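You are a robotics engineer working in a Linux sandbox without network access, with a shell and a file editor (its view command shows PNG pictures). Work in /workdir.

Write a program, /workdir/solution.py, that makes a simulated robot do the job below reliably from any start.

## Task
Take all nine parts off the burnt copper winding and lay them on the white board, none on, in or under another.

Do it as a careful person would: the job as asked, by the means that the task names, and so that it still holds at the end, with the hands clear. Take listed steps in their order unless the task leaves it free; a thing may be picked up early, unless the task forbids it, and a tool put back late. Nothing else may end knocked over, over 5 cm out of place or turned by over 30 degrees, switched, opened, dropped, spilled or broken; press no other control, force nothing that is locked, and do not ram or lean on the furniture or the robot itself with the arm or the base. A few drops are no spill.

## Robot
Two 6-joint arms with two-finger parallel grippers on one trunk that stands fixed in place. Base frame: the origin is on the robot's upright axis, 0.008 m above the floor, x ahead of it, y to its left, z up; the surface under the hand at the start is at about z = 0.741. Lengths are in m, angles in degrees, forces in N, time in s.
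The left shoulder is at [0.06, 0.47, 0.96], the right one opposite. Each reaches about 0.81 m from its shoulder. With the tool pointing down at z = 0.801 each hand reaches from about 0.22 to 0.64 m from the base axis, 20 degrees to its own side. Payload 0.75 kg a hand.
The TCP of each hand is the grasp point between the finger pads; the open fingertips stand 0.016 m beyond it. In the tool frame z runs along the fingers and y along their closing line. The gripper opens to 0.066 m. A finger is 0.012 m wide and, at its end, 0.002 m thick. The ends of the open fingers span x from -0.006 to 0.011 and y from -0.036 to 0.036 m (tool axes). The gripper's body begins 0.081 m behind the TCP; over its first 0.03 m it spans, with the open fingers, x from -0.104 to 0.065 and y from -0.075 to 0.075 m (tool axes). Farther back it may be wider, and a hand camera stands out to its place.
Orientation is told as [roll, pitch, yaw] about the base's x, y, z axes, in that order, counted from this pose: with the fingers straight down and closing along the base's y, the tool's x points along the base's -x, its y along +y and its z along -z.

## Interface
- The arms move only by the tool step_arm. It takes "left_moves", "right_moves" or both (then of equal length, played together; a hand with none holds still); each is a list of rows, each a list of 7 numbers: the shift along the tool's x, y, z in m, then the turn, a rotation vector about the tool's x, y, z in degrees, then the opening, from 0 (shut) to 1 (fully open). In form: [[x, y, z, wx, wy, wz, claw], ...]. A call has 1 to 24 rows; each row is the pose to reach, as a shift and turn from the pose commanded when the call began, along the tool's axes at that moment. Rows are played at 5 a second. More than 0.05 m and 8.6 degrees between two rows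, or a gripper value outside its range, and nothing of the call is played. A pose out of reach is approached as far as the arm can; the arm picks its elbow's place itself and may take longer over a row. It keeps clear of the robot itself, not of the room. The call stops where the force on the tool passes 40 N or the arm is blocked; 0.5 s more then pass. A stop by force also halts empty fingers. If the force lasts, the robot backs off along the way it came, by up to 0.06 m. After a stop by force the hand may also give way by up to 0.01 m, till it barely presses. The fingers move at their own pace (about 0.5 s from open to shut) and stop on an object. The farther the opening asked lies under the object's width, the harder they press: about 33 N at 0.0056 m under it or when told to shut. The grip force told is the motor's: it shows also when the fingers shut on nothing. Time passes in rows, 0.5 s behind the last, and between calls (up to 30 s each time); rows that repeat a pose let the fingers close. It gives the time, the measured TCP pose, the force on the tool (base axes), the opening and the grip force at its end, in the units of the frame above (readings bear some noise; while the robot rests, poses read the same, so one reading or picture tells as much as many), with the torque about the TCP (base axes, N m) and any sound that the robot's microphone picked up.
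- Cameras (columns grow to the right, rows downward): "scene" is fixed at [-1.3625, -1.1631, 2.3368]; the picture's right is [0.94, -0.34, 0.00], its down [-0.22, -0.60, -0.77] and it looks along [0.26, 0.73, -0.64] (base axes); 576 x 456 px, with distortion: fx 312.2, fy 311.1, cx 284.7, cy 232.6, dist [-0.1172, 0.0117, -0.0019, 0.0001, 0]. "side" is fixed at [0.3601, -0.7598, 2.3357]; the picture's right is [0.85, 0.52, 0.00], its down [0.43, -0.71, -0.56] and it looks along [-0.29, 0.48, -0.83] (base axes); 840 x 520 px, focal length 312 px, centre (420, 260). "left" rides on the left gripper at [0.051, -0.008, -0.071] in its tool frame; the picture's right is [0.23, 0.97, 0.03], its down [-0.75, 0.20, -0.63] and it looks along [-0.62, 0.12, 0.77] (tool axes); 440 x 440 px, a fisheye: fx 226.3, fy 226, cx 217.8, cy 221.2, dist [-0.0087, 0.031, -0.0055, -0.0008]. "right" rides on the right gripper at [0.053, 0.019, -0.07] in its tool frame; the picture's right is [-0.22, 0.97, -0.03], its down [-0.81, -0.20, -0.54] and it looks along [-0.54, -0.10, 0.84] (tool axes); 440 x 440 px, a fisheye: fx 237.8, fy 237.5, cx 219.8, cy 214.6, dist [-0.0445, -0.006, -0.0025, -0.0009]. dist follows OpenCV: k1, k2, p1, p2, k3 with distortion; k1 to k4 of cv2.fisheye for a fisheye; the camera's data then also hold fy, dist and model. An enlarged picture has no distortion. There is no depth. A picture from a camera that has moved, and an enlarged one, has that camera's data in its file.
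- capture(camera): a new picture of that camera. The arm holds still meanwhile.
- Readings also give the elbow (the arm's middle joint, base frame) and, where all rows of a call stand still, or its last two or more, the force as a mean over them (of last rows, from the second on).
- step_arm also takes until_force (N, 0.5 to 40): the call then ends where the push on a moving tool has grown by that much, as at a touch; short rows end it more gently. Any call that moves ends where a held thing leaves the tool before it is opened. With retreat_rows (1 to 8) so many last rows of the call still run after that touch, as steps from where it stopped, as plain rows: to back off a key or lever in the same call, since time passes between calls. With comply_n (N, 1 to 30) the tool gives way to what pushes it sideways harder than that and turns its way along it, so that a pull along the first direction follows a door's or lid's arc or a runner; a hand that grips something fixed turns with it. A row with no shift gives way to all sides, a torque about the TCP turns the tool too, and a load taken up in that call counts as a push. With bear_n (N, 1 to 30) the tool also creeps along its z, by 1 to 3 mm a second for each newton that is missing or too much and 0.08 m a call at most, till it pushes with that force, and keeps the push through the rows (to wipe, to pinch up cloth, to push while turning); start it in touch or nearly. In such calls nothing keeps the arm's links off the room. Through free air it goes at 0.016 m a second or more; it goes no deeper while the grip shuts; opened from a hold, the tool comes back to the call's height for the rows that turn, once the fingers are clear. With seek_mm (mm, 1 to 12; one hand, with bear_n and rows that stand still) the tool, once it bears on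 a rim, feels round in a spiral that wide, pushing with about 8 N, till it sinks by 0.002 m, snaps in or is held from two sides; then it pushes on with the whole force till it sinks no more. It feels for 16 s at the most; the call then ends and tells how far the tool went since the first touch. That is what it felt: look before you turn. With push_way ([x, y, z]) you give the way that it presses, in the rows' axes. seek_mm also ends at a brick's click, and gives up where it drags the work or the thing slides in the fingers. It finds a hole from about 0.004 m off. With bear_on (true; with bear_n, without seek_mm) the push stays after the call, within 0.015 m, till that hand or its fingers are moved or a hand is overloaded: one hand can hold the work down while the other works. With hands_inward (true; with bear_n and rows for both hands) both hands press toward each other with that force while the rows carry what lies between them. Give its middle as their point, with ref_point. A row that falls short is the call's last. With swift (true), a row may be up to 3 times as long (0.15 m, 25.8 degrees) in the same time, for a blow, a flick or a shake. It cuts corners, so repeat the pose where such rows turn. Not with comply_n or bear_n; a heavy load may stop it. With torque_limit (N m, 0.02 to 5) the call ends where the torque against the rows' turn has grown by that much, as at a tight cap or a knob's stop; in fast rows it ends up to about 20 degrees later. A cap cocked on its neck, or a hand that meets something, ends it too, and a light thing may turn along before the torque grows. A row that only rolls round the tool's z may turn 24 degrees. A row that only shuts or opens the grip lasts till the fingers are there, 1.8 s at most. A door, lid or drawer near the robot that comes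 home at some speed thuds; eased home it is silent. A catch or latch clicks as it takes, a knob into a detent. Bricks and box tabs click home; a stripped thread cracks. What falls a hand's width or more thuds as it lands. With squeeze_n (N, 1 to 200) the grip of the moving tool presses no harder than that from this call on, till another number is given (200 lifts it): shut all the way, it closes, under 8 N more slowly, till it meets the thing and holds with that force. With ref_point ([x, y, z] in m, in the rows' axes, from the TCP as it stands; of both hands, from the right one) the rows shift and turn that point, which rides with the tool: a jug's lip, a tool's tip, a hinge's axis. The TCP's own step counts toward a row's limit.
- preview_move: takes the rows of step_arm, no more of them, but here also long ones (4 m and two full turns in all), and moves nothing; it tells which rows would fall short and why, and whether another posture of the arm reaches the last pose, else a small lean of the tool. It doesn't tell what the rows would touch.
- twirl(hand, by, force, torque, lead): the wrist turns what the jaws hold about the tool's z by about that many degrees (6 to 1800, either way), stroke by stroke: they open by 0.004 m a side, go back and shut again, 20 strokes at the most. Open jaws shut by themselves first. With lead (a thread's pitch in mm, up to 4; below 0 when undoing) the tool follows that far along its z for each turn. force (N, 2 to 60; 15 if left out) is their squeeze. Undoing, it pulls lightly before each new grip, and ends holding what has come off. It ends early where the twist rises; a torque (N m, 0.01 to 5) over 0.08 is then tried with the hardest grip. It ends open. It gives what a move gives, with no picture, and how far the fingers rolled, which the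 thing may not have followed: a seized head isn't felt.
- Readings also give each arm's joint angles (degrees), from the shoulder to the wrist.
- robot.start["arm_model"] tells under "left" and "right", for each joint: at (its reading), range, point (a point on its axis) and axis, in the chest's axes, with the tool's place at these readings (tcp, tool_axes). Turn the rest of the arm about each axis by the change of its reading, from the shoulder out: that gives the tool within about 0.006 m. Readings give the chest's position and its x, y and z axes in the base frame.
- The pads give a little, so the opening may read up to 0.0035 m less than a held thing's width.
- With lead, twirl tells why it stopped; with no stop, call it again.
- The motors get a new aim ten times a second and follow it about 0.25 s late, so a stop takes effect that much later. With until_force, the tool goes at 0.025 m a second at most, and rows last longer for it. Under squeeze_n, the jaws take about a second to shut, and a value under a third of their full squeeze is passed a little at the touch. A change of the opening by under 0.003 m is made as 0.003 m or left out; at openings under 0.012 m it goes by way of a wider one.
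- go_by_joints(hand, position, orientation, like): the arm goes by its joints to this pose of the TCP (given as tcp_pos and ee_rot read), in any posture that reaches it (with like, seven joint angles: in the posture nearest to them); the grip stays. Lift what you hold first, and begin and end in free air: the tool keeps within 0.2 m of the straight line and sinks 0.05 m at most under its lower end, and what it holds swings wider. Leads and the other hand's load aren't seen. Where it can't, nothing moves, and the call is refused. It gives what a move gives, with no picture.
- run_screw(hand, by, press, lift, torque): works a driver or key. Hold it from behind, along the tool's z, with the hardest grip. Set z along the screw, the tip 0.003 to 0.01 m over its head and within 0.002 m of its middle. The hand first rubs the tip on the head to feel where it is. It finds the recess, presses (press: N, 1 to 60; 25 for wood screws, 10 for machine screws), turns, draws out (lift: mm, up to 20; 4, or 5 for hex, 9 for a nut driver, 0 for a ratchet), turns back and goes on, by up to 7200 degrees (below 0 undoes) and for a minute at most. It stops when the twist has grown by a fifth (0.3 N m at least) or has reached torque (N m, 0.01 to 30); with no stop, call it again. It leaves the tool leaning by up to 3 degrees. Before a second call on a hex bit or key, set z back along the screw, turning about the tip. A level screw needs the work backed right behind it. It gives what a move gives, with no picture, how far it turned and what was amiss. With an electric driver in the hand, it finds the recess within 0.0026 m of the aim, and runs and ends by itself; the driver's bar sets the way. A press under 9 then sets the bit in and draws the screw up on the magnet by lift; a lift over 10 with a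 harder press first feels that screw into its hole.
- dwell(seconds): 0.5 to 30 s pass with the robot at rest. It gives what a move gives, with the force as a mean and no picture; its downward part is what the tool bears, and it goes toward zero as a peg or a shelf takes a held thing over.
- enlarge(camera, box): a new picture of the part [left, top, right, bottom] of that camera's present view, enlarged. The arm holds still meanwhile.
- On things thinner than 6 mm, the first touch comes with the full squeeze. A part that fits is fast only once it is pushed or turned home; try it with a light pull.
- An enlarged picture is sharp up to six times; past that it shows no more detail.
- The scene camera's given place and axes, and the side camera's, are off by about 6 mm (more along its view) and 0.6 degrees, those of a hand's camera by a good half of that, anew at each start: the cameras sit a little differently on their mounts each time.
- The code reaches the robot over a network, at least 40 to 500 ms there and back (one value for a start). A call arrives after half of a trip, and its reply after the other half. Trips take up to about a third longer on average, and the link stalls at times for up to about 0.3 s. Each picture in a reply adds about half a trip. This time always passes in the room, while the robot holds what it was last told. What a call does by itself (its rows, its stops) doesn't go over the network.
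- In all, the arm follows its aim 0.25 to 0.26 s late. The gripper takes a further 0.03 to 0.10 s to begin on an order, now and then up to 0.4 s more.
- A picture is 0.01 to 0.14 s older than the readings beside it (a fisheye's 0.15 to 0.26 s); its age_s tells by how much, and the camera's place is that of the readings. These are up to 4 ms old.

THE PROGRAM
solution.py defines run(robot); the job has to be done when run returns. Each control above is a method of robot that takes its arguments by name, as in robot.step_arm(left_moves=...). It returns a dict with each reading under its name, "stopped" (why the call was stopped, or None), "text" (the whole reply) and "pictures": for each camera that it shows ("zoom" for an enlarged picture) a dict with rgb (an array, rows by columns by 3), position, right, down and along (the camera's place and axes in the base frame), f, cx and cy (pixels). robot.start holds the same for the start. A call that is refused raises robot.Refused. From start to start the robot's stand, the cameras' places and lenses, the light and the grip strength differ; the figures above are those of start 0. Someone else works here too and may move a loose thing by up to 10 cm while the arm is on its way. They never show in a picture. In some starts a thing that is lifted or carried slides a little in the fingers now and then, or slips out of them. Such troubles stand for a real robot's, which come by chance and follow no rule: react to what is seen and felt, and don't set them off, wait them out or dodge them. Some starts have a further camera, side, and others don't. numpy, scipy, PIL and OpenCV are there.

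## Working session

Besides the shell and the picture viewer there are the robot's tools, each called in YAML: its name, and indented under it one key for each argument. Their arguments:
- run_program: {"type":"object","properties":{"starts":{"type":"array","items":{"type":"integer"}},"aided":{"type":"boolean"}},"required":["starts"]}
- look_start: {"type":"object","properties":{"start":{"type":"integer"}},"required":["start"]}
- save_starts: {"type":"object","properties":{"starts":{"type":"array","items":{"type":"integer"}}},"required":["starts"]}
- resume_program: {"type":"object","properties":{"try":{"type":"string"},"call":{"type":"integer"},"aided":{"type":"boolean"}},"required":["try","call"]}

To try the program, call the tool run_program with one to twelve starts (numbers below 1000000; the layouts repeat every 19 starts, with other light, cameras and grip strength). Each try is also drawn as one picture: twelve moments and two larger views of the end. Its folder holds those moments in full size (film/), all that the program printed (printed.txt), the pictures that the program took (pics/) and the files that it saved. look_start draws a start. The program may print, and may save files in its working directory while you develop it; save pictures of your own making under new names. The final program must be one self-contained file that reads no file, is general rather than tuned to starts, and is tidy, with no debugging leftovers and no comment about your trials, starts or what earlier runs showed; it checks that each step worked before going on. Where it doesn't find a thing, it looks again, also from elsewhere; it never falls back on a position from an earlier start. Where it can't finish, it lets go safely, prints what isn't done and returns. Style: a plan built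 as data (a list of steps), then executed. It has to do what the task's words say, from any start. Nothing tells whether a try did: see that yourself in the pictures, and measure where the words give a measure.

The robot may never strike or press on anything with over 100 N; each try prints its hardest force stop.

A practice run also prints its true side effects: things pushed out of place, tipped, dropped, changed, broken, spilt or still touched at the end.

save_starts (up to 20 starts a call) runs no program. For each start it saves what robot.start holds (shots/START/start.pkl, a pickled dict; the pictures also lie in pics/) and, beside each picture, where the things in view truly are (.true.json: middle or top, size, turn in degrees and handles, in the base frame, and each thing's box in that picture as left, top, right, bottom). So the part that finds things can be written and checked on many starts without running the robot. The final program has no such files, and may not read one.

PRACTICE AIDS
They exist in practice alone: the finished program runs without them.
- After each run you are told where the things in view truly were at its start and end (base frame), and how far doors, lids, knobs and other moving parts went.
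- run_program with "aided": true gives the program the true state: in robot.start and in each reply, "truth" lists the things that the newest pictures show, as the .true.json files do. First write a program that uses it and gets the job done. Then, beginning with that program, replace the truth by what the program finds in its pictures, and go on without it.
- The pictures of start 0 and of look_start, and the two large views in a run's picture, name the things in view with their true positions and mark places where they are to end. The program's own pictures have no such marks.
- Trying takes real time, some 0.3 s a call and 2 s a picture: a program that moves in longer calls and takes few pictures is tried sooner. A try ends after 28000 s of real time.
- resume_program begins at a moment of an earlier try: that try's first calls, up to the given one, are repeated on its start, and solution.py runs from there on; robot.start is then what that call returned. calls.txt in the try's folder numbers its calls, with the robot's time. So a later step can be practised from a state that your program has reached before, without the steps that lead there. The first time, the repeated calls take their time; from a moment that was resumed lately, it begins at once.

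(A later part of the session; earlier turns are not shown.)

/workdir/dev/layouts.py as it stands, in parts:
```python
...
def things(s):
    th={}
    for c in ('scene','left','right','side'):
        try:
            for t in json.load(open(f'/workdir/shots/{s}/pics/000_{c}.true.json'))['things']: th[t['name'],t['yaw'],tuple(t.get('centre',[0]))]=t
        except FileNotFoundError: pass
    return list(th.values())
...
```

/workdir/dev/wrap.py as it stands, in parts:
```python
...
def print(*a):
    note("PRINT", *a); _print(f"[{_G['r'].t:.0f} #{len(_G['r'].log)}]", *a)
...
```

```bash
cd /workdir && cat src/f_room.py src/g_coils.py src/h_plan.py
```

```text
# ---------------------------------------------------------------- free room

TOUCH = 2.5 * MM  # the fingers' margin is waived for the board and the table
TALL, LOW = 0.22, 0.03  # heights allowed for whatever stands at the back and lies at the front


def clearance(bench, points, without=None):
    """How far points lie from the nearest thing, leaving out the coil `without`."""
    x, y, z = np.moveaxis(points, -1, 0)
    height = z - bench.state[TABLE]
    robot = np.minimum(outside(x - DECK_FRONT, z - bench.deck_top), np.hypot(x, y) - 0.08)
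    if len(bench.found) < 2:
        return np.min([robot, height - TALL, 0.58 - x], axis=0)
    u, v, w = np.moveaxis(carry(inverse(bench.board), points), -1, 0)
    beyond = np.abs(u) - bench.board_half[0], np.abs(v) - bench.board_half[1]
    ground = np.minimum(height, outside(*beyond, w)) + TOUCH
    wall = bench.board_half[0] + 0.03 - u
    a, b, c = np.moveaxis(carry(inverse(bench.stator), points) / bench.scale, -1, 0)
    a, b, radius = np.abs(a), np.abs(b), np.hypot(a, b)
    stator = bench.scale * np.min([outside(np.maximum(BORE - radius, radius - FINS), c),
                                   outside(a - PLATE_HALF, b - PLATE_HALF, c - PLATE_TOP),
                                   outside(np.hypot(a - CLAMP, b - CLAMP) - 0.025, c - CLAMP_TOP)], axis=0)
    aside = 0.2 - radius * bench.scale, 0.15 - outside(*beyond)
    back = np.minimum(bench.state[STATOR_X] - x, outside(*(0.08 + margin for margin in aside)))
    others = np.minimum(outside(*aside, back, height - TALL), outside(*aside, height - LOW))
    copper = cKDTree(bench.copper(without)).query(points, distance_upper_bound=0.09)[0] - WIRE_RADIUS * bench.scale
    return np.min([robot, ground, wall, stator, others, copper], axis=0)


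def room(bench, arm, joints, width, without=None):
    """The least clearance of the hand and forearm at these joint readings."""
    centres, radii = arm.balls(joints + bench.offsets(arm), width)
    return (clearance(bench, centres, without) - radii).min(-1)


def coil_room(bench, coil, poses):
    return clearance(bench, carry(poses, coil.wire[::3]), coil).min(-1) - coil.radius


def travel_room(bench, arm, joints):
    """The least clearance of the arm and of what it holds."""
    least = room(bench, arm, joints, max(arm.width, arm.opening))
    if arm.hold:
        poses = arm.tool(joints + bench.offsets(arm)) @ inverse(arm.hold.grip)
        least = np.minimum(least, coil_room(bench, arm.hold.coil, poses))
    return least


def board_margin(bench, outline):
    """How far inside the board's edge a rectangle stays."""
    return (bench.board_half - np.abs(carry(inverse(bench.board), outline)[..., :2])).min((-1, -2))


def neighbour_gap(bench, coil, outline):
    """How far a rectangle stays from all the other loose coils."""
    gaps = [gap(outline, other.outline(other.pose)) for other in bench.coils
            if other is not coil and other.state in ("flat", "astray")]
    return np.min([np.ones(outline.shape[:-2]), *gaps], axis=0)


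def lies_well(bench, coil):
    """Whether a coil lies flat, wholly on the board and apart from the others."""
    if coil.state != "flat":
        return False
    outline = coil.outline(coil.pose)
    return board_margin(bench, outline) > 4 * MM and neighbour_gap(bench, coil, outline) > 4 * MM


# ---------------------------------------------------------------- finding the coils

SLIDING = np.array([MM, MM, 0, 0, 0, 1.2])
TUMBLING = np.array([MM, MM, MM, 1.5, 1.5, 1.5])


def copper_depth(bench, view):
    """How many pixels deep each pixel lies within copper; below zero outside it."""
    red, yellow = (cv2.GaussianBlur(hue, (0, 0), 0.7) for hue in view.hues())
    mask, core = red - 0.35 * yellow > 0.2, np.zeros_like(view.free)
    rim = polar(CORE * bench.scale, np.arange(0, 360, 6))
    view.fill(core, carry(inverse(bench.camera(view)) @ bench.stator, rim), 1, 1)
    core = (core & view.free) > 0
    if core.any():  # the iron is reddish too
        mask[core] = red[core] > np.percentile(red[core], 45) + 0.13
    mask = cv2.morphologyEx(mask.astype(np.uint8), cv2.MORPH_CLOSE, np.ones((3, 3)))
    within, beyond = (cv2.distanceTransform(m, cv2.DIST_L2, 5) for m in (mask, 1 - mask))
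    return cv2.GaussianBlur(within - beyond + 0.5 - mask, (0, 0), 0.8)


class Evidence:
    """What some pictures say about where one coil is. Copper that other coils explain does not count."""

    def __init__(self, bench, coil, views):
        self.bench, self.coil, self.views = bench, coil, views
        self.wire = coil.wire[::3]
        self.past_ends = coil.wire[[0, -1]] - 2.5 * coil.radius * Z
        others = [other.points for other in bench.coils if other is not coil and other.state == "held"]
        self.unexplained = [self.mask_without(view, np.vstack([bench.copper(coil), *others])) for view in views]

    def mask_without(self, view, copper):
        mask = np.ones_like(view.free)
        for pixel, radius in zip(*self.discs(view, copper)):
            cv2.circle(mask, np.rint(pixel).astype(int).tolist(), int(1.3 * radius + 1.5), 0, -1)
        return mask

    def discs(self, view, points):
        """Where the wire would show at these points, and its radius there in pixels."""
        local = carry(inverse(self.bench.camera(view)), points)
        return view.pixels(local), view.focal[0] * self.coil.radius / np.linalg.norm(local, axis=-1)

    def depths(self, points):
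        """For each picture, how deep the points lie in copper (in wire radii), and which of them it shows."""
        depths, seen = [], []
        for view, unexplained in zip(self.views, self.unexplained):
            pixels, radii = self.discs(view, points)
            depths.append(sample(view.copper, pixels) / radii)
            seen.append(self.bench.in_sight(view, points) & (sample(unexplained, pixels, cv2.INTER_NEAREST) > 0))
        return np.array(depths), np.array(seen)

    def likeness(self, points):
        """How much each point looks like the middle of a wire; a wide red area says nothing."""
        depths, seen = self.depths(points)
        return (np.interp(depths, (-6, -1, 0.9, 1.6, 2.5), (-2, -1, 1, 1, 0)) * seen).sum(0) / (seen.sum(0) + 1)

    def score(self, poses, freedom):
        score = self.likeness(carry(poses, self.wire)).mean(-1)
        score -= 0.15 * np.maximum(self.likeness(carry(poses, self.past_ends)), 0).mean(-1)
        if freedom is TUMBLING:  # it has to rest on something, and not within it
            score -= 30 * np.maximum(np.abs(coil_room(self.bench, self.coil, poses)) - 4 * MM, 0)
        return score

    def refine(self, poses, freedom, steps=(6, 4, 3, 2, 1, 0.5)):
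        """The best pose near these seeds, after its score."""
        for step in steps:
            best = poses[np.argsort(-self.score(poses, freedom))[:int(10 + 2 * step * np.count_nonzero(freedom))]]
            parents = np.resize(best, (150 * np.count_nonzero(freedom), 4, 4))
            motions = nudge(RANDOM.normal(size=(len(parents), 6)) * freedom * step)
            poses = np.vstack([best, about(carry(parents, self.wire).mean(1), motions) @ parents])
        scores = self.score(poses, freedom)
        return scores.max(), poses[scores.argmax()]

    def verdict(self, pose):
        """The share of the coil that the pictures would show at this pose, and how much of that is copper."""
        depths, seen = self.depths(carry(pose, self.coil.wire))
        return seen.any(0).mean(), ((depths > -0.2) & seen).sum() / max(seen.sum(), 1)

    def confirms(self, pose, share=0.5):
        shown, agreeing = self.verdict(pose)
        return shown >= share and agreeing > 0.87 and self.likeness(carry(pose, self.past_ends)).min() < 0.2

    def refutes(self, pose, share=0.3):
        shown, agreeing = self.verdict(pose)
        return shown >= share and agreeing < 0.6

    def seeds(self, heights, turns):
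        """Poses with these orientations that put some part of the coil on unexplained copper."""
        middle = (place(self.bench.stator) + place(self.bench.board)) / 2
        x, y, z = grid(np.arange(-0.35, 0.35, 0.006), np.arange(-0.55, 0.55, 0.006), heights)
        points = np.stack([x + middle[0], y + middle[1], z], 1)
        likeness = self.likeness(points)
        anchors = points[likeness >= max(0.45 * likeness.max(), np.sort(likeness)[-1500]) - 1e-9]
        poses = turns @ frame(origin=-RANDOM.choice(self.coil.wire, len(turns)))
        return frame(origin=RANDOM.choice(anchors if len(anchors) else points, len(turns))) @ poses


def locate(bench, coil, views, anywhere):
    """Seeks a lost coil in these pictures: in its seat, flat on the board and, if asked, in any pose."""
    evidence = Evidence(bench, coil, views)
    if not coil.drawn and evidence.confirms(coil.seat, share=0.2):
        coil.state = "seated"
        return
    fits = []
    for rest in bench.board @ coil.rests:
        seeds = evidence.seeds([place(bench.board)[2] + coil.radius], turn(Z, RANDOM.uniform(0, 360, 6000)) @ frame(rest[:3, :3]))
        seeds[:, 2, 3] = rest[2, 3]
        score, pose = evidence.refine(seeds, SLIDING)
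        fits.append((score + 0.02 * np.sign(pose[2, 0] * coil.last_pose[2, 0]), pose))
    score, pose = max(fits, key=lambda fit: fit[0])
    outline = coil.outline(pose)
    free = board_margin(bench, outline) > -0.02 and coil_room(bench, coil, pose) > -3 * MM
    trace("flat", coil, score, evidence.verdict(pose), free, pose, [f[0] for f in fits])
    if free and score > 0.2 and evidence.confirms(pose, share=0.6):
        coil.state, coil.last_pose = "flat", pose
    elif anywhere:
        turns = frame(Rotation.from_quat(RANDOM.normal(size=(30000, 4))).as_matrix())
        seeds = evidence.seeds(bench.state[TABLE] + np.arange(0.006, 0.22, 0.008), turns)
        fits = [evidence.refine(part, TUMBLING, (8, 6, 4, 3, 2, 1.5, 1, 0.5)) for part in (pose[None], *np.split(seeds, 3))]
        score, pose = max(fits, key=lambda fit: fit[0])
        trace("free", coil, score, evidence.verdict(pose), True, pose, [f[0] for f in fits])
        if score > 0.15 and evidence.confirms(pose):
            coil.state, coil.last_pose = "astray", pose


def track(bench, view):
    """Checks the loose coils against a new picture; one that is no longer in its place counts as lost."""
    for coil in bench.coils:
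        if coil.state in ("flat", "astray"):
            evidence = Evidence(bench, coil, [view])
            if evidence.verdict(coil.pose)[0] > 0.3:
                _, pose = evidence.refine(coil.pose[None], SLIDING, (1.2, 0.8, 0.4))
                shown, agreeing = evidence.verdict(pose)
                if evidence.refutes(pose, share=0):
                    trace("gone", coil, 0, (shown, agreeing), True, pose, [])
                    coil.lose(view)
                elif shown > 0.75 and agreeing > 0.9:
                    coil.last_pose = pose


# ---------------------------------------------------------------- planning moves

Hold = namedtuple("Hold", "coil grip index")  # grip: the tool's pose in the coil's frame, at wire[index]
Laying = namedtuple("Laying", "cost pose path retreat")
PARKED = np.array([0.0, -8, 85, 0, 98, 0])
GRIP_OPENING, RELEASE_OPENING = 0.030, 0.022
STAND_OFF = 0.05
JOINT_WEIGHTS = np.array([1, 1, 0.7, 0.3, 0.4, 0.25])


def cheapest(costs, test, count=1, most=3000):
    """The indices of the cheapest candidates that pass a test, which is run on a batch at a time."""
    order = np.argsort(costs)[:min(np.isfinite(costs).sum(), most)]
    passed = []
    for first in range(0, len(order), 100):
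        batch = order[first:first + 100]
        passed += list(batch[test(batch)])
        if len(passed) >= count:
            break
    return passed[:count]


def route(bench, arm, goal):
    """The corners of a short, clear way in joint space."""
    start = arm.aim
    needed = np.minimum(travel_room(bench, arm, np.array([start, goal])) - 2 * MM, 0.02)
    shares = np.sort(RANDOM.beta(0.4, 0.4, (300, 2, 1)), axis=1)
    corners = start + shares * (goal - start)
    corners += RANDOM.uniform(0, 1, (300, 2, 1)) ** 2 * (PARKED - corners) * (0, 1, 1, 0.5, 0.5, 0)
    corners += RANDOM.normal(size=corners.shape) * RANDOM.uniform(0, 10, (300, 1, 1))
    corners[0] = np.linspace(start, goal, 4)[1:3]
    ways = np.concatenate([np.tile(start, (300, 1, 1)), corners, np.tile(goal, (300, 1, 1))], 1)
    lengths = np.linalg.norm(np.diff(ways, axis=1) * JOINT_WEIGHTS, axis=2)
    for index in np.argsort(lengths.sum(1)):
        if index and not np.isfinite(arm.strain(corners[index])).all():
            continue
        done = np.r_[0, np.cumsum(lengths[index])]
        marks = np.linspace(0, done[-1], int(done[-1] / 1.5) + 2)
        joints = np.stack([np.interp(marks, done, joint) for joint in ways[index].T], 1)
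        wanted = np.minimum(np.minimum(needed[0] + 0.001 * marks, needed[1] + 0.001 * marks[::-1]), 0.02)
        if (travel_room(bench, arm, joints) >= wanted).all():
            return ways[index, 1:]
    raise Trouble(f"no clear way for the {arm.side} arm")


def viewpoint(bench, arm, target, distance, earlier):
    """Joints at which the camera looks down at a point, past the fingers and unlike the earlier views."""
    slant, bearing, roll, factor = grid(np.arange(0, 51, 10), np.arange(0, 360, 30), np.arange(0, 360, 30), (1, 1.25, 1.5))
    sight = turn(Z, bearing) @ turn(Y, slant) @ turn(Z, roll) @ shift(z=distance * factor) @ DOWN
    eyes = frame(origin=target) @ sight
    joints = bench.joints(arm, eyes @ turn(Y, 15) @ frame(origin=-place(arm.mount)))
    costs = arm.strain(joints) + (slant / 25) ** 2 + 3 * (factor - 1)
    costs += np.linalg.norm((joints - arm.aim) * JOINT_WEIGHTS, axis=1) / 60
    for view in earlier:
        apart = np.linalg.norm(place(eyes) - place(bench.camera(view)), axis=1) / distance
        costs += 4 * np.maximum(1 - apart / 0.5, 0) + np.maximum(1 - np.abs(joints[:, 5] - view.joints[5]) / 70, 0)
    best = cheapest(costs, lambda batch: travel_room(bench, arm, joints[batch]) > 0.03)
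    if not best:
        raise Trouble(f"no place for the {arm.side} hand to look from")
    return joints[best[0]]


def lift_height(bench, coil):
    """How far a coil has to rise to come clear of everything round it."""
    heights = np.arange(0.03, 0.22, 0.005)
    clear = coil_room(bench, coil, shift(z=heights) @ coil.pose) > 0.012
    return heights[clear.argmax() if clear.any() else -1]


def grip_options(bench, coil):
    """Grips across the coil's wire, each as deep as the fingertips have room for: their places along the
    wire, the tool's poses in the coil's frame, and their costs."""
    seated = coil.state == "seated"
    indices = [coil.crown] if seated else np.arange(2, len(coil.line) - 2, 2)
    index, roll, tilt = grid(indices, np.arange(-180, 180, 7.5 if seated else 15), np.arange(-40, 41, 10))
    along = coil.tangents[index]
    across = unit(X - along * along[:, :1])
    bars = frame(np.stack([along, across, np.cross(along, across)], -1), coil.wire[index]) @ turn(X, roll) @ turn(Y, tilt)
    upright = lean(coil.pose @ bars) < 62
    index, tilt, bars = index[upright], tilt[upright], bars[upright]
    depths = MM * np.arange(3, 16.1, 0.5)
    z, x, y = grid(depths, (-HALF_TIP, HALF_TIP), np.array([-1, -0.45, 0.45, 1]) * (GRIP_OPENING / 2 + MM))
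    tips = clearance(bench, carry(coil.pose @ bars, np.stack([x, y, z], 1)), coil).reshape(len(bars), len(depths), -1)
    fitting = np.cumprod(tips.min(2) > TOUCH, axis=1).sum(1)
    depth = depths[fitting - 1]
    torque = np.cross(coil.points.mean(0) - coil.points[index], Z)[:, None] @ (coil.pose @ bars)[:, :3, :3]
    costs = (tilt / 30) ** 2 + (lean(coil.pose @ bars) / 50) ** 2
    if seated:
        costs += np.where(depth > 11 * MM, (16 - depth / MM) / 2, np.inf)
    else:
        costs += np.where(fitting > 0, (8 * MM / depth) ** 2, np.inf) + ((torque[:, 0] / (0.06, 0.015, 0.04)) ** 2).sum(1)
    grips = [bars @ turn(Z, flip) @ frame(origin=depth[:, None] * Z - FINGERTIP) for flip in (0, 180)]
    return np.tile(index, 2), np.vstack(grips), np.tile(costs, 2)


def holds(bench, arm, coil, options):
    """The best few unlike grips that this arm can reach, approach and lift, each after its cost."""
    index, grips, costs = options
    tools = coil.pose @ grips
    stages = [tools, tools @ shift(z=-STAND_OFF / 3), tools @ shift(z=-STAND_OFF), shift(z=lift_height(bench, coil)) @ tools]
    joints = bench.joints(arm, np.array(stages))
    costs = costs + arm.strain(joints).mean(0) + np.abs(joints[0, :, 5]) / 300
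    fingers, own = finger_points(GRIP_OPENING), cKDTree(coil.wire)

    def clear(batch):
        spared = own.query(carry(grips[batch], fingers))[0].min(1) > coil.radius + 3 * MM
        return spared & (room(bench, arm, joints[:, batch], GRIP_OPENING, coil).min(0) > 0)

    chosen = []
    for best in cheapest(costs, clear, count=150):
        if all(np.linalg.norm(between(grips[best], grips[other])[1]) > 14 for other in chosen):
            chosen.append(best)
    return [(costs[best], Hold(coil, grips[best], index[best])) for best in chosen[:12]]


def places(bench, coil, close):
    """Free places on the board and their costs: close to the others and far from the stator's arm, or roomy."""
    step, yaws = (0.008, np.arange(0, 360, 90)) if close else (0.02, np.arange(0, 360, 15))
    x, y, yaw = grid(*(np.arange(-half + 0.04, half - 0.04, step) for half in bench.board_half), yaws)
    poses = np.vstack([bench.board @ shift(x, y) @ turn(Z, yaw) @ rest for rest in coil.rests])
    outlines = coil.outline(poses)
    margin, apart = board_margin(bench, outlines), neighbour_gap(bench, coil, outlines)
    spare = np.min([margin, apart, outlines[..., 0].min(1) - DECK_FRONT + 0.01], axis=0)
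    if close:
        away = np.sign(bench.state[BOARD_Y] - bench.state[STATOR_Y])
        corners = carry(inverse(bench.board), outlines)
        costs = -40 * (away * corners[..., 1]).min(1) - 25 * corners[..., 0].min(1) + 1500 * np.maximum(0.018 - spare, 0)
    else:
        costs = 12 * np.maximum(1 - spare / 0.05, 0) ** 2
    return poses[spare > 0.008], costs[spare > 0.008]


def plan_laying(bench, arm, hold, free_places):
    """The best way to lay a held coil on one of the places, or None.

    A hand that holds the head cannot get low enough if it leans far. Then the legs' ends touch down
    first, and the head is lowered on an arc about them while the wire rolls between the pads."""
    coil, (poses, costs) = hold.coil, free_places
    bar, foot = coil.wire[hold.index], coil.wire[0] * (1, 0, 1)
    rolls = (0, 15, 30, 45, 60) if abs(coil.tangents[hold.index, 1]) > 0.9 else (0,)
    hand = hand_balls(RELEASE_OPENING, place(arm.mount))
    best = None
    for rest, roll in product(coil.rests, rolls):
        sense = np.sign(rest[2, 0])
        rolled = about(bar, turn(Y, sense * roll)) @ hold.grip
        tilts = np.arange(0, 14, 0.5)
        raised = about(foot, turn(Y, sense * tilts)) @ rolled
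        fitting = (carry(rest @ raised, hand[:, :3])[..., 2] - hand[:, 3]).min(1) > -TOUCH
        if not fitting.any():
            continue
        tilt, release = tilts[fitting.argmax()], raised[fitting.argmax()]
        arc = carry(about(foot, turn(Y, sense * (tilt + np.linspace(roll, 0, roll // 4 + 1)))), bar[None])[:, 0]
        descent = frame(origin=arc - arc[-1]) @ release
        same_face = np.flatnonzero(poses[:, 2, 0] * sense > 0)
        first, last = poses[same_face] @ descent[0], poses[same_face] @ release
        joints = bench.joints(arm, np.array([shift(z=0.04) @ first, first, last, last @ shift(z=-STAND_OFF)]))
        total = costs[same_face] + arm.strain(joints).mean(0) + roll / 30 + tilt / 8
        total[total >= (best.cost if best else np.inf)] = np.inf
        for index in cheapest(total, lambda batch: room(bench, arm, joints[:, batch], RELEASE_OPENING, coil).min(0) > 0, most=600):
            pose = poses[same_face[index]]
            path = np.vstack([shift(z=np.array([0.04, 0.028, 0.018, 0.01, 0.004])) @ first[index], pose @ descent])
            best = Laying(total[index], pose, path, last[index] @ shift(z=-STAND_OFF * np.array([0.08, 0.2, 0.4, 0.7, 1])))
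    return best


def plan_transfer(bench, coil, close):
    """The arm and the hold with which a coil is best taken and then laid down."""
    options, free_places = grip_options(bench, coil), places(bench, coil, close)
    plans = []
    for arm in bench.arms:
        for cost, hold in holds(bench, arm, coil, options):
            cost += sum(2 for side, grip in coil.failed_grips
                        if side == arm.side and np.linalg.norm(between(grip, hold.grip)[1]) < 20)
            if len(free_places[1]) and cost + free_places[1].min() < min((plan[0] for plan in plans), default=np.inf):
                laying = plan_laying(bench, arm, hold, free_places)
                if laying:
                    plans.append((cost + laying.cost, arm, hold))
    if not plans:
        raise Trouble("no hand can both grip it and lay it down")
    return min(plans, key=lambda plan: plan[0])[1:]
```

```bash
cd /workdir && cat src/i_steps.py; cat dev/wrap.py dev/rp.py dev/t6.py dev/t7.py dev/only_survey.py
```

```text
# ---------------------------------------------------------------- moving and looking

KEPT_VIEWS = 12  # so many of the first pictures and of the latest ones stay in the calibration
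# Where the left hand looks at first, and then if that was not enough; the right one mirrors it.
SEARCH_ROUNDS = [[(0.42, 0.25), (0.42, 0.12), (0.42, 0.0)], [(0.5, 0.16), (0.34, 0.16)], [(0.42, 0.42), (0.42, -0.1)]]


def go(bench, arm, joints):
    """Takes an arm to these joints, once the other one is out of the way."""
    for mover, goal in [(other, PARKED) for other in bench.arms if other is not arm] + [(arm, joints)]:
        if np.abs(goal - mover.aim).max() > 0.01:
            mover.travel(route(bench, mover, goal), pace=0.7 if mover.hold else 1.0)


def slide(bench, arm, tools):
    arm.follow(bench.joints(arm, tools))


def park(bench):
    go(bench, bench.arms[0], PARKED)


def photograph(arm):
    return View(arm, arm.robot.capture(camera=arm.side)["pictures"][arm.side])


def look(bench, arm):
    """Takes a picture, refines the calibration by it and checks the loose coils against it."""
    view = photograph(arm)
    view.mask_hand(bench.mount(arm, bench.state), 4)
    del bench.views[KEPT_VIEWS:-KEPT_VIEWS]
    view.aligned = bench.align([view], bench.found)
    view.copper = copper_depth(bench, view)
    if arm.hold:
        arm.hold.coil.last_pose = bench.tool(arm) @ inverse(arm.hold.grip)
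    for coil in bench.coils:
        if coil.state == "lost":
            coil.views.append(view)
    track(bench, view)
    return view


def look_at(bench, target, distance, earlier, arm=None):
    """Looks at a point from a new side, with the nearer hand unless one is named or busy."""
    arm = arm or min(bench.arms, key=lambda arm: (not arm.hold, np.linalg.norm(target - arm.shoulder)))
    if not arm.hold:
        arm.opening = FULL_OPENING
    go(bench, arm, viewpoint(bench, arm, target, distance, earlier))
    return look(bench, arm)


def seek(bench, coil):
    """Looks for a lost coil: where it was last, then over the board and round the stator."""
    last = np.r_[coil.points.mean(0)[:2], min(coil.points[:, 2].mean(), place(bench.stator)[2])]
    around = place(bench.stator) + polar(0.13, np.arange(0, 360, 90), -0.06)
    sights = [(last, 0.24)] * 3 + [(place(bench.board), 0.38), (place(bench.stator), 0.22), (last, 0.3)]
    sights += [(point, 0.3) for point in around] + [(place(bench.board), 0.33), (place(bench.stator), 0.2)]
    while coil.state == "lost" and len(coil.views) < len(sights):
        look_at(bench, *sights[len(coil.views)], coil.views)
        if len(coil.views) > 1:
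            locate(bench, coil, coil.views, anywhere=len(coil.views) > 2)


def seek_lost(bench):
    for coil in bench.coils:
        seek(bench, coil)


# ---------------------------------------------------------------- handling a coil

def grips_wire(arm, coil):
    return 0.8 * coil.radius < arm.width < 2.8 * coil.radius


def pick(bench, coil, close):
    """Grips a coil and lifts it clear; gives the arm that holds it."""
    arm, hold = plan_transfer(bench, coil, close)
    arm.opening = GRIP_OPENING
    go(bench, arm, bench.joints(arm, coil.pose @ hold.grip @ shift(z=-STAND_OFF)))
    view = look(bench, arm)
    if coil.state == "seated" and Evidence(bench, coil, [view]).refutes(coil.seat, share=0.1):
        coil.lose(view)
    if any(other.state == "lost" and other.views == [view] for other in bench.coils):
        raise Trouble("a coil is no longer where it was")

    tool = coil.pose @ hold.grip @ inverse(nudge(view.play))
    slide(bench, arm, tool @ shift(z=-MM * np.array([42, 33, 27, 25])))
    arm.settle()
    coil.failed_grips.append((arm.side, hold.grip))
    slide(bench, arm, tool @ shift(z=-MM * np.array([19, 12, 6, 2, 0])))
    arm.settle(tries=1)
    arm.set_opening(0)
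    if not grips_wire(arm, coil):
        coil.lose()
        raise Trouble(f"the fingers shut to {arm.width / MM:.0f} mm, which is not the wire")

    height = lift_height(bench, coil)
    speeds = np.r_[np.full(11, 4), np.full(20, 10)] if coil.state == "seated" else np.r_[3, 6, np.full(25, 10)]
    rises = MM * np.cumsum(speeds)
    coil.last_pose, coil.state, arm.hold = coil.pose, "held", hold
    try:
        slide(bench, arm, shift(z=np.r_[rises[rises < height], height]) @ tool)
        if not grips_wire(arm, coil) or place(bench.tool(arm))[2] < place(tool)[2] + height - 0.018:
            raise Trouble("it has not come up with the hand")
    except Trouble:
        let_go(bench, arm)
        raise
    coil.drawn, coil.failed_grips = True, []
    return arm


def lay(bench, arm, close):
    """Lays the held coil flat on a free place of the board and draws the hand back."""
    coil = arm.hold.coil
    for _ in range(3):
        laying = plan_laying(bench, arm, arm.hold, places(bench, coil, close))
        laying = laying or plan_laying(bench, arm, arm.hold, places(bench, coil, not close))
        if not laying:
            raise Trouble("no free place on the board is in reach")
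        go(bench, arm, bench.joints(arm, laying.path[0]))
        view = look(bench, arm)
        if not any(other.state == "lost" and other.views == [view] for other in bench.coils):
            break
        seek_lost(bench)
    else:
        raise Trouble("the coils on the board keep moving")
    if not grips_wire(arm, coil):
        raise Trouble("it has slipped out of the fingers")

    correction = inverse(nudge(view.play))
    slide(bench, arm, laying.path[:3] @ correction)
    arm.settle(tolerance=2.5 * MM, tries=2)
    slide(bench, arm, laying.path[3:] @ correction)
    let_go(bench, arm)
    coil.last_pose = laying.pose
    slide(bench, arm, laying.retreat @ correction)


def let_go(bench, arm):
    """Opens the fingers; the coil counts as lost until it is seen again."""
    coil = arm.hold.coil
    coil.last_pose, arm.hold = bench.tool(arm) @ inverse(arm.hold.grip), None
    coil.lose()
    arm.set_opening(RELEASE_OPENING)


def move(bench, coil, close):
    """Brings a coil from wherever it is onto the board, and sees where it has come to lie."""
    for arm in bench.arms:
        if arm.hold:
            wanted = arm.hold.coil is coil
            lay(bench, arm, close and wanted)
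            if wanted:
                break
    else:
        seek_lost(bench)
        if coil.state == "lost":
            coil.views = []
            raise Trouble("it is nowhere to be seen")
        lay(bench, pick(bench, coil, close), close)
    seek_lost(bench)
    if not lies_well(bench, coil):
        raise Trouble("it does not yet lie flat, free and wholly on the board")


def recover(bench):
    """After a trouble: notes a coil that has left the fingers, and draws the hands back into free air."""
    for arm in bench.arms:
        try:
            if arm.hold and not grips_wire(arm, arm.hold.coil):
                let_go(bench, arm)
            if not arm.hold and arm.opening < RELEASE_OPENING:
                arm.set_opening(min(max(arm.width + 0.01, RELEASE_OPENING), FULL_OPENING))
            if travel_room(bench, arm, arm.read_joints) < 0.015:
                arm.forget_command()
                tool, steps = bench.tool(arm), STAND_OFF * np.linspace(0.1, 1, 6)[:, None]
                ways = [frame(origin=steps * unit(share * Z - (1 - share) * tool[:3, 2])) @ tool for share in (0, 0.5, 1)]
                slide(bench, arm, max(ways, key=lambda way: travel_room(bench, arm, bench.joints(arm, way)).clip(None, 0).sum()))
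        except Trouble as trouble:
            print(f"Drawing the {arm.side} hand back: {trouble}.")


# ---------------------------------------------------------------- the steps

def find_work(bench):
    """Looks over the bench with both hands until the stator and the board are recognised."""
    views = []
    for spots in SEARCH_ROUNDS:
        for arm, (x, y) in product(bench.arms, spots):
            target = np.array([x, y * np.sign(arm.shoulder[1]), bench.state[TABLE]])
            go(bench, arm, viewpoint(bench, arm, target, 0.44, views))
            views.append(photograph(arm))
        if recognise(bench, views):
            return
        bench.forget()
    raise Trouble("the stator and the board are not both to be seen")


def measure_work(bench, arm):
    """Views the stator and the board from several sides, which also calibrates this arm."""
    sights = 2 * [(place(bench.stator), 0.22), ((place(bench.stator) + 2 * place(bench.board)) / 3, 0.3)]
    views = [look_at(bench, *sight, bench.views[-3:], arm) for sight in sights]
    if sum(view.aligned for view in views) < len(views) / 2:
        raise Trouble("the close pictures do not agree with the first ones")


def take_off(bench, coil):
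    """Pulls a coil out of the stator and lays it on a roomy part of the board."""
    seek_lost(bench)
    if coil.state == "seated" and any(other.state == "seated" and other.bridges(coil) for other in bench.coils):
        raise Trouble("an upper coil still lies across it")
    if not lies_well(bench, coil):
        move(bench, coil, close=False)


def pack(bench, coil):
    """Moves a coil up to the others, which frees the roomy part for the next one."""
    if coil.drawn:
        move(bench, coil, close=True)


def check_board(bench):
    """Sees every coil on the board once more, and puts right the first that does not lie well."""
    views = []
    for _ in range(2):
        views.append(look_at(bench, place(bench.board), 0.36, views))
    for coil in bench.coils:
        if coil.state == "flat" and not Evidence(bench, coil, views).confirms(coil.pose):
            coil.lose(*views)
    seek_lost(bench)
    amiss = [coil for coil in bench.coils if not lies_well(bench, coil)]
    if amiss:
        take_off(bench, min(amiss, key=lambda coil: (len(coil.failed_grips), coil.state == "flat")))
        raise Trouble("a coil had to be put right, so the board needs another look")


Step = namedtuple("Step", "aim action arguments tries vital", defaults=((), 5, False))


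def make_plan(bench):
    plan = [Step("find the stator and the board", find_work, tries=2, vital=True)]
    plan += [Step(f"measure them with the {arm.side} hand", measure_work, (arm,), 2, True) for arm in bench.arms[::-1]]
    for coil in bench.coils:
        plan.append(Step(f"take off {coil}", take_off, (coil,), tries=7))
        if coil is not bench.coils[-1]:
            plan.append(Step(f"pack {coil}", pack, (coil,)))
    plan.append(Step("check the board", check_board, tries=12))
    plan.append(Step("park the hands", park))
    return plan


def carry_out(bench, step):
    for _ in range(step.tries):
        try:
            step.action(bench, *step.arguments)
            return True
        except Trouble as trouble:
            print(f"While trying to {step.aim}: {trouble}.")
            recover(bench)
    return False


def run(robot):
    bench = Bench(robot)
    for step in make_plan(bench):
        if not carry_out(bench, step):
            print(f"Could not {step.aim}.")
            if step.vital:
                break
    undone = [coil for coil in bench.coils if not lies_well(bench, coil)]
    for coil in undone:
        print(f"Not done: {coil} does not lie free on the board (it is {coil.state}).")
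    if not undone:
        print("All nine coils lie flat and apart on the board.")


# ================= development wrapper
import pickle, time, traceback
np.set_printoptions(precision=1, suppress=True, linewidth=220)
_OUT = []
_G = {}
def note(*a):
    _OUT.append(f"[{_G['r'].t:6.1f} #{len(_G['r'].log)}] " + " ".join(str(x) for x in a))
    if _G.get('echo'): _print(_OUT[-1])
_print = print
def print(*a):
    note("PRINT", *a); _print(f"[{_G['r'].t:.0f} #{len(_G['r'].log)}]", *a)
class _Spy:
    def __init__(s, r):
        s.r, s.start, s.Refused, s.log, s.t, s.truth = r, r.start, r.Refused, [], 0, r.start.get('truth')
    def _call(s, name, k):
        rep = getattr(s.r, name)(**k)
        s.log.append((name, k, {a: ({c: {x: y for x, y in p.items() if x != 'rgb'} for c, p in b.items()} if a == 'pictures' else b) for a, b in rep.items()}))
        s.t = rep.get('t', s.t)
        if name == 'capture': s.truth = rep.get('truth')
        if name == 'step_arm':
            h = 'left' if 'left_moves' in k else 'right'
            fn = [f.name for f in traceback.extract_stack() if f.name in ('go', 'slide', 'settle', 'set_opening', 'pick', 'lay', 'recover')]
            arm = [a for a in _G['b'].arms if a.side == h][0]
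            e = (np.array(rep[h + '_tcp_pos']) - place(arm.tool(arm.aim))) * 1000
            note('   ', '.'.join(fn), h[0], len(k[h + '_moves']), 'p', np.rint(np.array(rep[h + '_tcp_pos']) * 1000).astype(int), 'e', e, 'F', rep[h + '_ft_force'], 'w', round(rep[h + '_gripper_width'] * 1000, 1), rep.get('heard') or '', rep['stopped'] or '')
        return rep
    def step_arm(s, **k): return s._call('step_arm', k)
    def capture(s, **k): return s._call('capture', k)
    def enlarge(s, **k): return s._call('enlarge', k)
    def dwell(s, **k): return s._call('dwell', k)
def _centre(coil, pose):
    w = coil.wire
    return carry(pose, ((w.min(0) + w.max(0)) / 2)[None])[0]
def _say(coil, pose):
    c = _centre(coil, pose); s = f"c {c*1000} dir {heading(pose[1,2],pose[0,2]):.0f} tilt {180-lean(pose):.0f} face {pose[2,0]:.2f}"
    T = [t for t in (_G['r'].truth or []) if 'coil' in t['name']]
    if T:
        t = min(T, key=lambda t: np.linalg.norm(c - t['centre']))
        s += f" | true {t['name'][:5]} d {(c - t['centre'])*1000} yaw {t['yaw']} tilt {t['tilt']}"
    return s
def trace(kind, coil, score, verdict, free, pose, scores):
    note(' FIT', kind, coil.layer, coil.angle, len(coil.views), f"score {score:.2f} shown {verdict[0]:.2f} agree {verdict[1]:.2f}", free, [round(float(s), 2) for s in scores], _say(coil, pose),
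         '| off plan', (_centre(coil, pose) - _centre(coil, coil.last_pose)) * 1000, round(float(np.linalg.norm(between(pose, coil.last_pose)[1]))))
def _hook(name, after):
    f = globals()[name]
    def g(*a, **k):
        t = time.process_time(); r = f(*a, **k); after(r, time.process_time() - t, *a); return r
    globals()[name] = g
def _pt(r, dt, b, c, close):
    arm, hold = r; bar = carry(inverse(hold.grip), c.wire[[hold.index]])[0]; tool = c.pose @ hold.grip
    note('PLAN', c.layer, c.angle, c.state, 'close' if close else '', arm.side, 'i', hold.index, 'depth', round(16 - bar[2] * 1000, 1), 'lean', round(lean(tool)), 'beta', round(np.degrees(np.arcsin(hold.grip[:3, 2] @ c.tangents[hold.index]))), b.joints(arm, tool), f"{dt:.1f}s")
_hook('plan_transfer', _pt)
def _pl(L, dt, b, arm, hold, fp):
    if traceback.extract_stack()[-3].name == 'lay' and L:
        c = hold.coil; bar = carry(inverse(hold.grip), c.wire[[hold.index]])
        note(' LAY cost', round(L.cost, 1), 'rows', len(L.path), 'lean', round(lean(L.path[-1])), 'drop', round((carry(L.path[-1], bar)[0, 2] - carry(L.pose, c.wire)[hold.index, 2]) * 1000), _centre(c, L.pose) * 1000, 'face', round(L.pose[2, 0], 1), b.joints(arm, L.path[-1]))
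_hook('plan_laying', _pl)
_hook('look', lambda v, dt, b, arm: note('  look', arm.side, v.aligned, {k: len(m.chosen) for k, m in v.matches.items()}, 'play', v.play * (1000, 1000, 1000, 1, 1, 1), f"{dt:.1f}s"))
def _st(r, dt, b, *a):
    note('STATE', r, place(b.stator) * 1000, b.state[STATOR_YAW].round(1), round(b.scale, 3), place(b.board) * 1000, b.state[BOARD_YAW].round(1), b.board_half * 2000, b.state[10:16], b.state[16:19] * 1000, b.state[22:28], b.state[28:31] * 1000, f"{dt:.1f}s")
_hook('recognise', _st); _hook('measure_work', _st)
_init = Bench.__init__
def _binit(s, r): _G['b'] = s; _init(s, r)
Bench.__init__ = _binit
_run = run
def run(robot):
    _G['r'] = _Spy(robot)
    try: _run(_G['r'])
    finally:
        if not _G.get('echo'):
            for c in _G['b'].coils: note('END', c.layer, c.angle, c.state, _say(c, c.pose))
            open('trace.txt', 'w').write("\n".join(_OUT) + "\n")
            pickle.dump((robot.start, _G['r'].log), open('log.pkl', 'wb'))
"""replay helpers"""
import sys,pickle,glob,time,re,os;sys.path.insert(0,'/workdir/dev');sys.path.insert(0,'/workdir')
import numpy as np,cv2
from mont import mont
class Stop(Exception): pass
class Replay:
    class Refused(Exception): pass
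    def __init__(s,d,upto=10**9):
        s.start,s.log=pickle.load(open(d+'/log.pkl','rb'));s.i=0;s.upto=upto
        s.files=[f for f in sorted(glob.glob(d+'/pics/*.png'),key=lambda f:int(os.path.basename(f).split('_')[0])) if not os.path.basename(f).startswith('000_')]
        s.fileof={i:f for i,f in zip([i for i,e in enumerate(s.log) if e[0] in('capture','enlarge')],s.files)}
    def reply(s,i):
        n,k,r=s.log[i]
        if i in s.fileof: r=dict(r,pictures={c:dict(p,rgb=cv2.imread(s.fileof[i])[...,::-1].copy()) for c,p in r['pictures'].items()})
        return r
    def _n(s,name,k):
        if s.i>=min(s.upto,len(s.log)): raise Stop
        assert s.log[s.i][0]==name and s.log[s.i][1].keys()==k.keys(),('diverged',s.i)
        s.i+=1;return s.reply(s.i-1)
    def step_arm(s,**k): return s._n('step_arm',k)
    def capture(s,**k): return s._n('capture',k)
    def enlarge(s,**k): return s._n('enlarge',k)
    def dwell(s,**k): return s._n('dwell',k)
def load_src(g,pat='[a-z]'):
    for f in sorted(glob.glob(f'/workdir/src/{pat}_*.py')): exec(compile(open(f).read(),f,'exec'),g)
    g.setdefault('trace',lambda *a:None)
def replay(d,upto,g):
    """runs the try's own program up to a call; leaves its names in g"""
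    exec(compile(open(d+'/solution.py').read(),d+'/solution.py','exec'),g)
    g['_print']=lambda *a:None;g['_G']['echo']=1
    try: g['run'](Replay(d,upto))
    except Stop: pass
    import builtins;g['print']=g['_print']=builtins.print
    return g['_G']['b']
def views(g,b,r,upto=10**9):
    for i,(n,k,rep) in enumerate(r.log[:upto]):
        if n=='step_arm':
            for a in b.arms:
                if a.side+'_moves' in k: a.reading=rep
        if n=='capture':
            a=[a for a in b.arms if a.side==k['camera']][0];v=g['View'](a,r.reply(i)['pictures'][a.side]);v.call=i+1;yield v
def draw(g,b,v,gain=1.2):
    im=np.clip(v.rgb[...,::-1]*gain,0,255).astype(np.uint8).copy()
    for c in b.coils:
        for p in b.project(v,c.points[::2] if c.state!='seated' else c.points[c.line[:,2]>0]): cv2.circle(im,np.rint(p).astype(int).tolist(),0,dict(seated=(255,255,0),flat=(0,255,0),astray=(0,255,255),held=(255,0,255),lost=(255,0,0))[c.state],-1)
    return im
from rp import *
load_src(globals())
ims=[]
for d in sys.argv[1:]:
    r=Replay(d);b=Bench(r);V=list(views(globals(),b,r,12))[:4]
    for v in V: print(np.round(spot_stator(b,v)[0],2),np.round(spot_stator(b,v)[1],3))
    print(recognise(b,V),b.state[:10].round(3))
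    ims+=[draw(globals(),b,v) for v in V]
mont(ims,'tmp/m.png',4)
from rp import *
d=sys.argv[1];calls=list(map(int,sys.argv[2:]));G={};ims=[]
exec(compile(open(d+'/solution.py').read(),d+'/solution.py','exec'),G)
G['_print']=lambda *a:None;G['_G']['echo']=1
def after(v,dt,b,arm):
    n=len(G['_G']['r'].log)
    if n in calls:
        red,yel=v.hues();g=lambda a:cv2.cvtColor(np.clip(a*255,0,255).astype(np.uint8),cv2.COLOR_GRAY2BGR)
        im=draw(G,b,v);cv2.putText(im,str(n),(2,16),0,.6,(0,255,255))
        ims.extend([im,g(red),g((v.copper>0)*v.free*.8+.3*(1-v.free))] if os.environ.get('M') else [im])
G['_hook']('look',after)
try: G['run'](Replay(d,max(calls)))
except Stop: pass
mont(ims,'tmp/m.png',6 if os.environ.get('M') else min(len(ims),4),float(os.environ.get('S',.75)))

def make_plan(bench):
    def shots(bench):
        views=[]
        for spots in SEARCH_ROUNDS[:2]:
            for arm, (x, y) in product(bench.arms, spots):
                target = np.array([x, y * np.sign(arm.shoulder[1]), bench.state[TABLE]])
                go(bench, arm, viewpoint(bench, arm, target, 0.44, views))
                views.append(photograph(arm))
    return [Step("x", shots)]
```

```bash
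cd /workdir && cat dev/layouts.py dev/cam.py dev/t2.py mont.py; ls runs; python - <<'E'
import sys;sys.path.insert(0,'dev')
from layouts import things
for t in things(0): print(t)
E
```

```text
import sys,pickle,json;sys.path.insert(0,'/workdir/dev')
from cam import truth
import numpy as np
def things(s):
    th={}
    for c in ('scene','left','right','side'):
        try:
            for t in json.load(open(f'/workdir/shots/{s}/pics/000_{c}.true.json'))['things']: th[t['name'],t['yaw'],tuple(t.get('centre',[0]))]=t
        except FileNotFoundError: pass
    return list(th.values())
if __name__=='__main__':
    for s in range(19):
        T=truth(things(s));st=pickle.load(open(f'shots/{s}/start.pkl','rb'))
        d=lambda p,y:round(float(np.hypot(p[0]-.06,p[1]-y)),2)
        print(s,T['c'].round(3),round(T['s'],2),round(T['yaw']),T['B'].round(3),'stator L,R',d(T['c'],.47),d(T['c'],-.47),'board L,R',d(T['B'],.47),d(T['B'],-.47),np.round(st['left_tcp_pos'],2),np.round(st['right_tcp_pos'],2))
    for t in things(0): print(t)
import numpy as np, cv2, pickle, json, sys
from scipy.spatial.transform import Rotation as Rot
sys.path.insert(0,'/workdir')
from mont import mont
np.set_printoptions(precision=4,suppress=True,linewidth=200)
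class Cam:
    def __init__(s,p):
        s.p=np.array(p['position'],float);R=np.array([p['right'],p['down'],p['along']],float).T
        U,_,V=np.linalg.svd(R);s.R=U@V
        s.f=np.array([p['f'],p.get('fy',p['f'])]);s.c=np.array([p['cx'],p['cy']]);s.k=p.get('dist');s.model=p.get('model');s.rgb=p['rgb']
    def proj(s,P):
        X=(np.asarray(P)-s.p)@s.R
        if s.model=='fisheye':
            r=np.hypot(X[...,0],X[...,1])+1e-12;t=np.arctan2(r,X[...,2]);t2=t*t;k=s.k
            x=X[...,:2]*(t*(1+t2*(k[0]+t2*(k[1]+t2*(k[2]+t2*k[3]))))/r)[...,None]
        else:
            x=X[...,:2]/X[...,2:]
            if s.model=='radial':
                r2=(x*x).sum(-1,keepdims=True);x=x*(1+s.k[0]*r2+s.k[1]*r2*r2)
        return x*s.f+s.c
    def rect(s,c,z,half,n=600):
        g=np.linspace(-half,half,n);X,Y=np.meshgrid(c[0]+g,c[1]-g)
        uv=s.proj(np.stack([X,Y,X*0+z],-1)).astype(np.float32)
        return cv2.remap(s.rgb[...,::-1].copy(),uv[...,0],uv[...,1],cv2.INTER_CUBIC)
def load(f):
    d=json.load(open(f+'.json'));d['rgb']=cv2.imread(f+'.png')[...,::-1].copy();return Cam(d)
def rz(a): return Rot.from_euler('z',a,degrees=True).as_matrix()
def truth(T):
    up=[t for t in T if t['name'].startswith('upper')]
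    c=(np.array(up[0]['centre'])+np.array(up[3]['centre']))/2
    B=[t for t in T if t['name']=='white board'][0]
    s=(up[0]['foot_top_z'][1]-B['top'][2]+.009)/0.182
    return dict(c=np.array([c[0],c[1],B['top'][2]-.009+.122*s]),s=s,yaw=up[0]['yaw']-90,B=np.array(B['top']),byaw=B['yaw']+90)
def circ(r,z=0,n=120):
    a=np.linspace(0,2*np.pi,n+1);return np.stack([r*np.cos(a),r*np.sin(a),a*0+z],1)
def rect(a,b,z=0,n=30):
    C=np.array([[a,b,z],[-a,b,z],[-a,-b,z],[a,-b,z],[a,b,z]]);return np.vstack([np.linspace(p,q,n) for p,q in zip(C,C[1:])])
def dots(im,cam,P,col,r=0,sc=1):
    X=(P-cam.p)@cam.R
    for u in cam.proj(P[X[:,2]>0.0]):
        u=(u+.5)*sc-.5
        if np.abs(u).max()<5000: cv2.circle(im,(int(round(u[0])),int(round(u[1]))),r,col,-1)
import sys,pickle,time;sys.path.insert(0,'/workdir/dev')
from cam import truth
import glob
for f in sorted(glob.glob('src/[a-e]_*.py')): exec(compile(open(f).read(),f,'exec'))
np.set_printoptions(precision=1,suppress=True,linewidth=200)
class R: pass
def err(b,T):
    s=b.state;return 'stator',(place(b.stator)-T['c'])*1000,round(s[STATOR_YAW]-T['yaw'],1),round(s[SCALE]/T['s'],3),'board',(place(b.board)-T['B'])*1000,round(s[BOARD_YAW]-T['byaw'],1),b.board_half*2000
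for s in (0,3,5,6,8,12):
    L=pickle.load(open(f'runs/004_start{s}/log.pkl','rb'))
    r=R();r.start=L[0][1];T=truth(r.start['truth']);b=Bench(r)
    V=[]
    for k,rep,x in L:
        if k=='cap':
            a=[a for a in b.arms if a.side==x[0]][0];a.reading=x[1];V.append(View(a,rep['pictures'][a.side]))
    t=time.time()
    S=[V[i] for i in (0,1,2,13,16,17,18,22)]
    ok=recognise(b,S);print(s,ok,[''.join(k[0] for k in v.matches) for v in S],*err(b,T),round(time.time()-t,1))
    t=time.time();res=''
    for v in V:
        if v not in S: res+=str(int(b.align([v],['fingers']+b.found)))
    print('   ',res,*err(b,T),round(time.time()-t,1))
    print('   ',b.state[10:16],b.state[16:19]*1000,b.state[19:22],b.state[22:28],b.state[28:31]*1000,b.state[31:34])
    print([t['size'] for t in r.start['truth'] if 'board' in t['name']])
import cv2,sys,numpy as np
def mont(fs,out,cols=3,sc=1.0):
    ims=[cv2.imread(f) if isinstance(f,str) else f for f in fs]
    H=max(i.shape[0] for i in ims);W=max(i.shape[1] for i in ims)
    rows=(len(ims)+cols-1)//cols
    M=np.zeros((H*rows,W*cols,3),np.uint8)
    for k,i in enumerate(ims): M[k//cols*H:k//cols*H+i.shape[0],k%cols*W:k%cols*W+i.shape[1]]=i
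    if sc!=1: M=cv2.resize(M,None,fx=sc,fy=sc,interpolation=cv2.INTER_CUBIC if sc>1 else cv2.INTER_AREA)
    cv2.imwrite(out,M)
if __name__=='__main__': mont(sys.argv[4:],sys.argv[1],int(sys.argv[2]),float(sys.argv[3]))
002_start0
003_start0
004_start0
004_start12
004_start3
004_start5
004_start6
004_start8
005_start0
005_start12
006_start1
006_start10
006_start11
006_start13
006_start14
006_start17
006_start2
006_start3
006_start4
006_start5
006_start7
006_start9
{'name': 'white board', 'top': [0.48, -0.184, 0.741], 'size': [0.38, 0.42], 'yaw': -90.0}
{'name': 'lower burnt coil', 'centre': [0.499, 0.234, 0.836], 'size': [0.04, 0.078, 0.1], 'yaw': 60.0, 'tilt': 0, 'foot_top_z': [0.786, 0.886], 'box': [533, 289, 545, 302]}
{'name': 'lower burnt coil', 'centre': [0.42, 0.234, 0.836], 'size': [0.04, 0.078, 0.1], 'yaw': 120.0, 'tilt': 0, 'foot_top_z': [0.786, 0.886], 'box': [519, 284, 532, 292]}
{'name': 'lower burnt coil', 'centre': [0.38, 0.165, 0.836], 'size': [0.04, 0.078, 0.1], 'yaw': -180.0, 'tilt': 0, 'foot_top_z': [0.786, 0.886]}
{'name': 'lower burnt coil', 'centre': [0.42, 0.097, 0.836], 'size': [0.04, 0.078, 0.1], 'yaw': -120.0, 'tilt': 0, 'foot_top_z': [0.786, 0.886]}
{'name': 'lower burnt coil', 'centre': [0.499, 0.097, 0.836], 'size': [0.04, 0.078, 0.1], 'yaw': -60.0, 'tilt': 0, 'foot_top_z': [0.786, 0.886], 'box': [523, 313, 538, 317]}
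{'name': 'upper burnt coil', 'centre': [0.459, 0.234, 0.85], 'size': [0.019, 0.07, 0.128], 'yaw': 90.0, 'tilt': 0, 'foot_top_z': [0.786, 0.914], 'box': [526, 285, 539, 296]}
{'name': 'upper burnt coil', 'centre': [0.4, 0.2, 0.85], 'size': [0.019, 0.07, 0.128], 'yaw': 150.0, 'tilt': 0, 'foot_top_z': [0.786, 0.914], 'box': [516, 285, 526, 292]}
{'name': 'upper burnt coil', 'centre': [0.4, 0.131, 0.85], 'size': [0.019, 0.07, 0.128], 'yaw': -150.0, 'tilt': 0, 'foot_top_z': [0.786, 0.914]}
{'name': 'upper burnt coil', 'centre': [0.46, 0.097, 0.85], 'size': [0.019, 0.07, 0.128], 'yaw': -90.0, 'tilt': 0, 'foot_top_z': [0.786, 0.914], 'box': [517, 305, 530, 315]}
{'name': 'green plug', 'centre': [0.332, 0.412, 0.738], 'size': [0.012, 0.012, 0.056], 'yaw': 180.0, 'tilt': 90, 'foot_top_z': [0.732, 0.744]}
{'name': 'red plug', 'centre': [0.372, 0.412, 0.738], 'size': [0.012, 0.012, 0.056], 'yaw': 180.0, 'tilt': 90, 'foot_top_z': [0.732, 0.744]}
{'name': 'blue plug', 'centre': [0.292, 0.412, 0.738], 'size': [0.012, 0.012, 0.056], 'yaw': 180.0, 'tilt': 90, 'foot_top_z': [0.732, 0.744]}
{'name': 'black plug', 'centre': [0.412, 0.412, 0.738], 'size': [0.012, 0.012, 0.056], 'yaw': 180.0, 'tilt': 90, 'foot_top_z': [0.732, 0.744]}
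{'name': 'yellow plug', 'centre': [0.452, 0.413, 0.738], 'size': [0.012, 0.012, 0.056], 'yaw': 180.0, 'tilt': 90, 'foot_top_z': [0.732, 0.744]}
```

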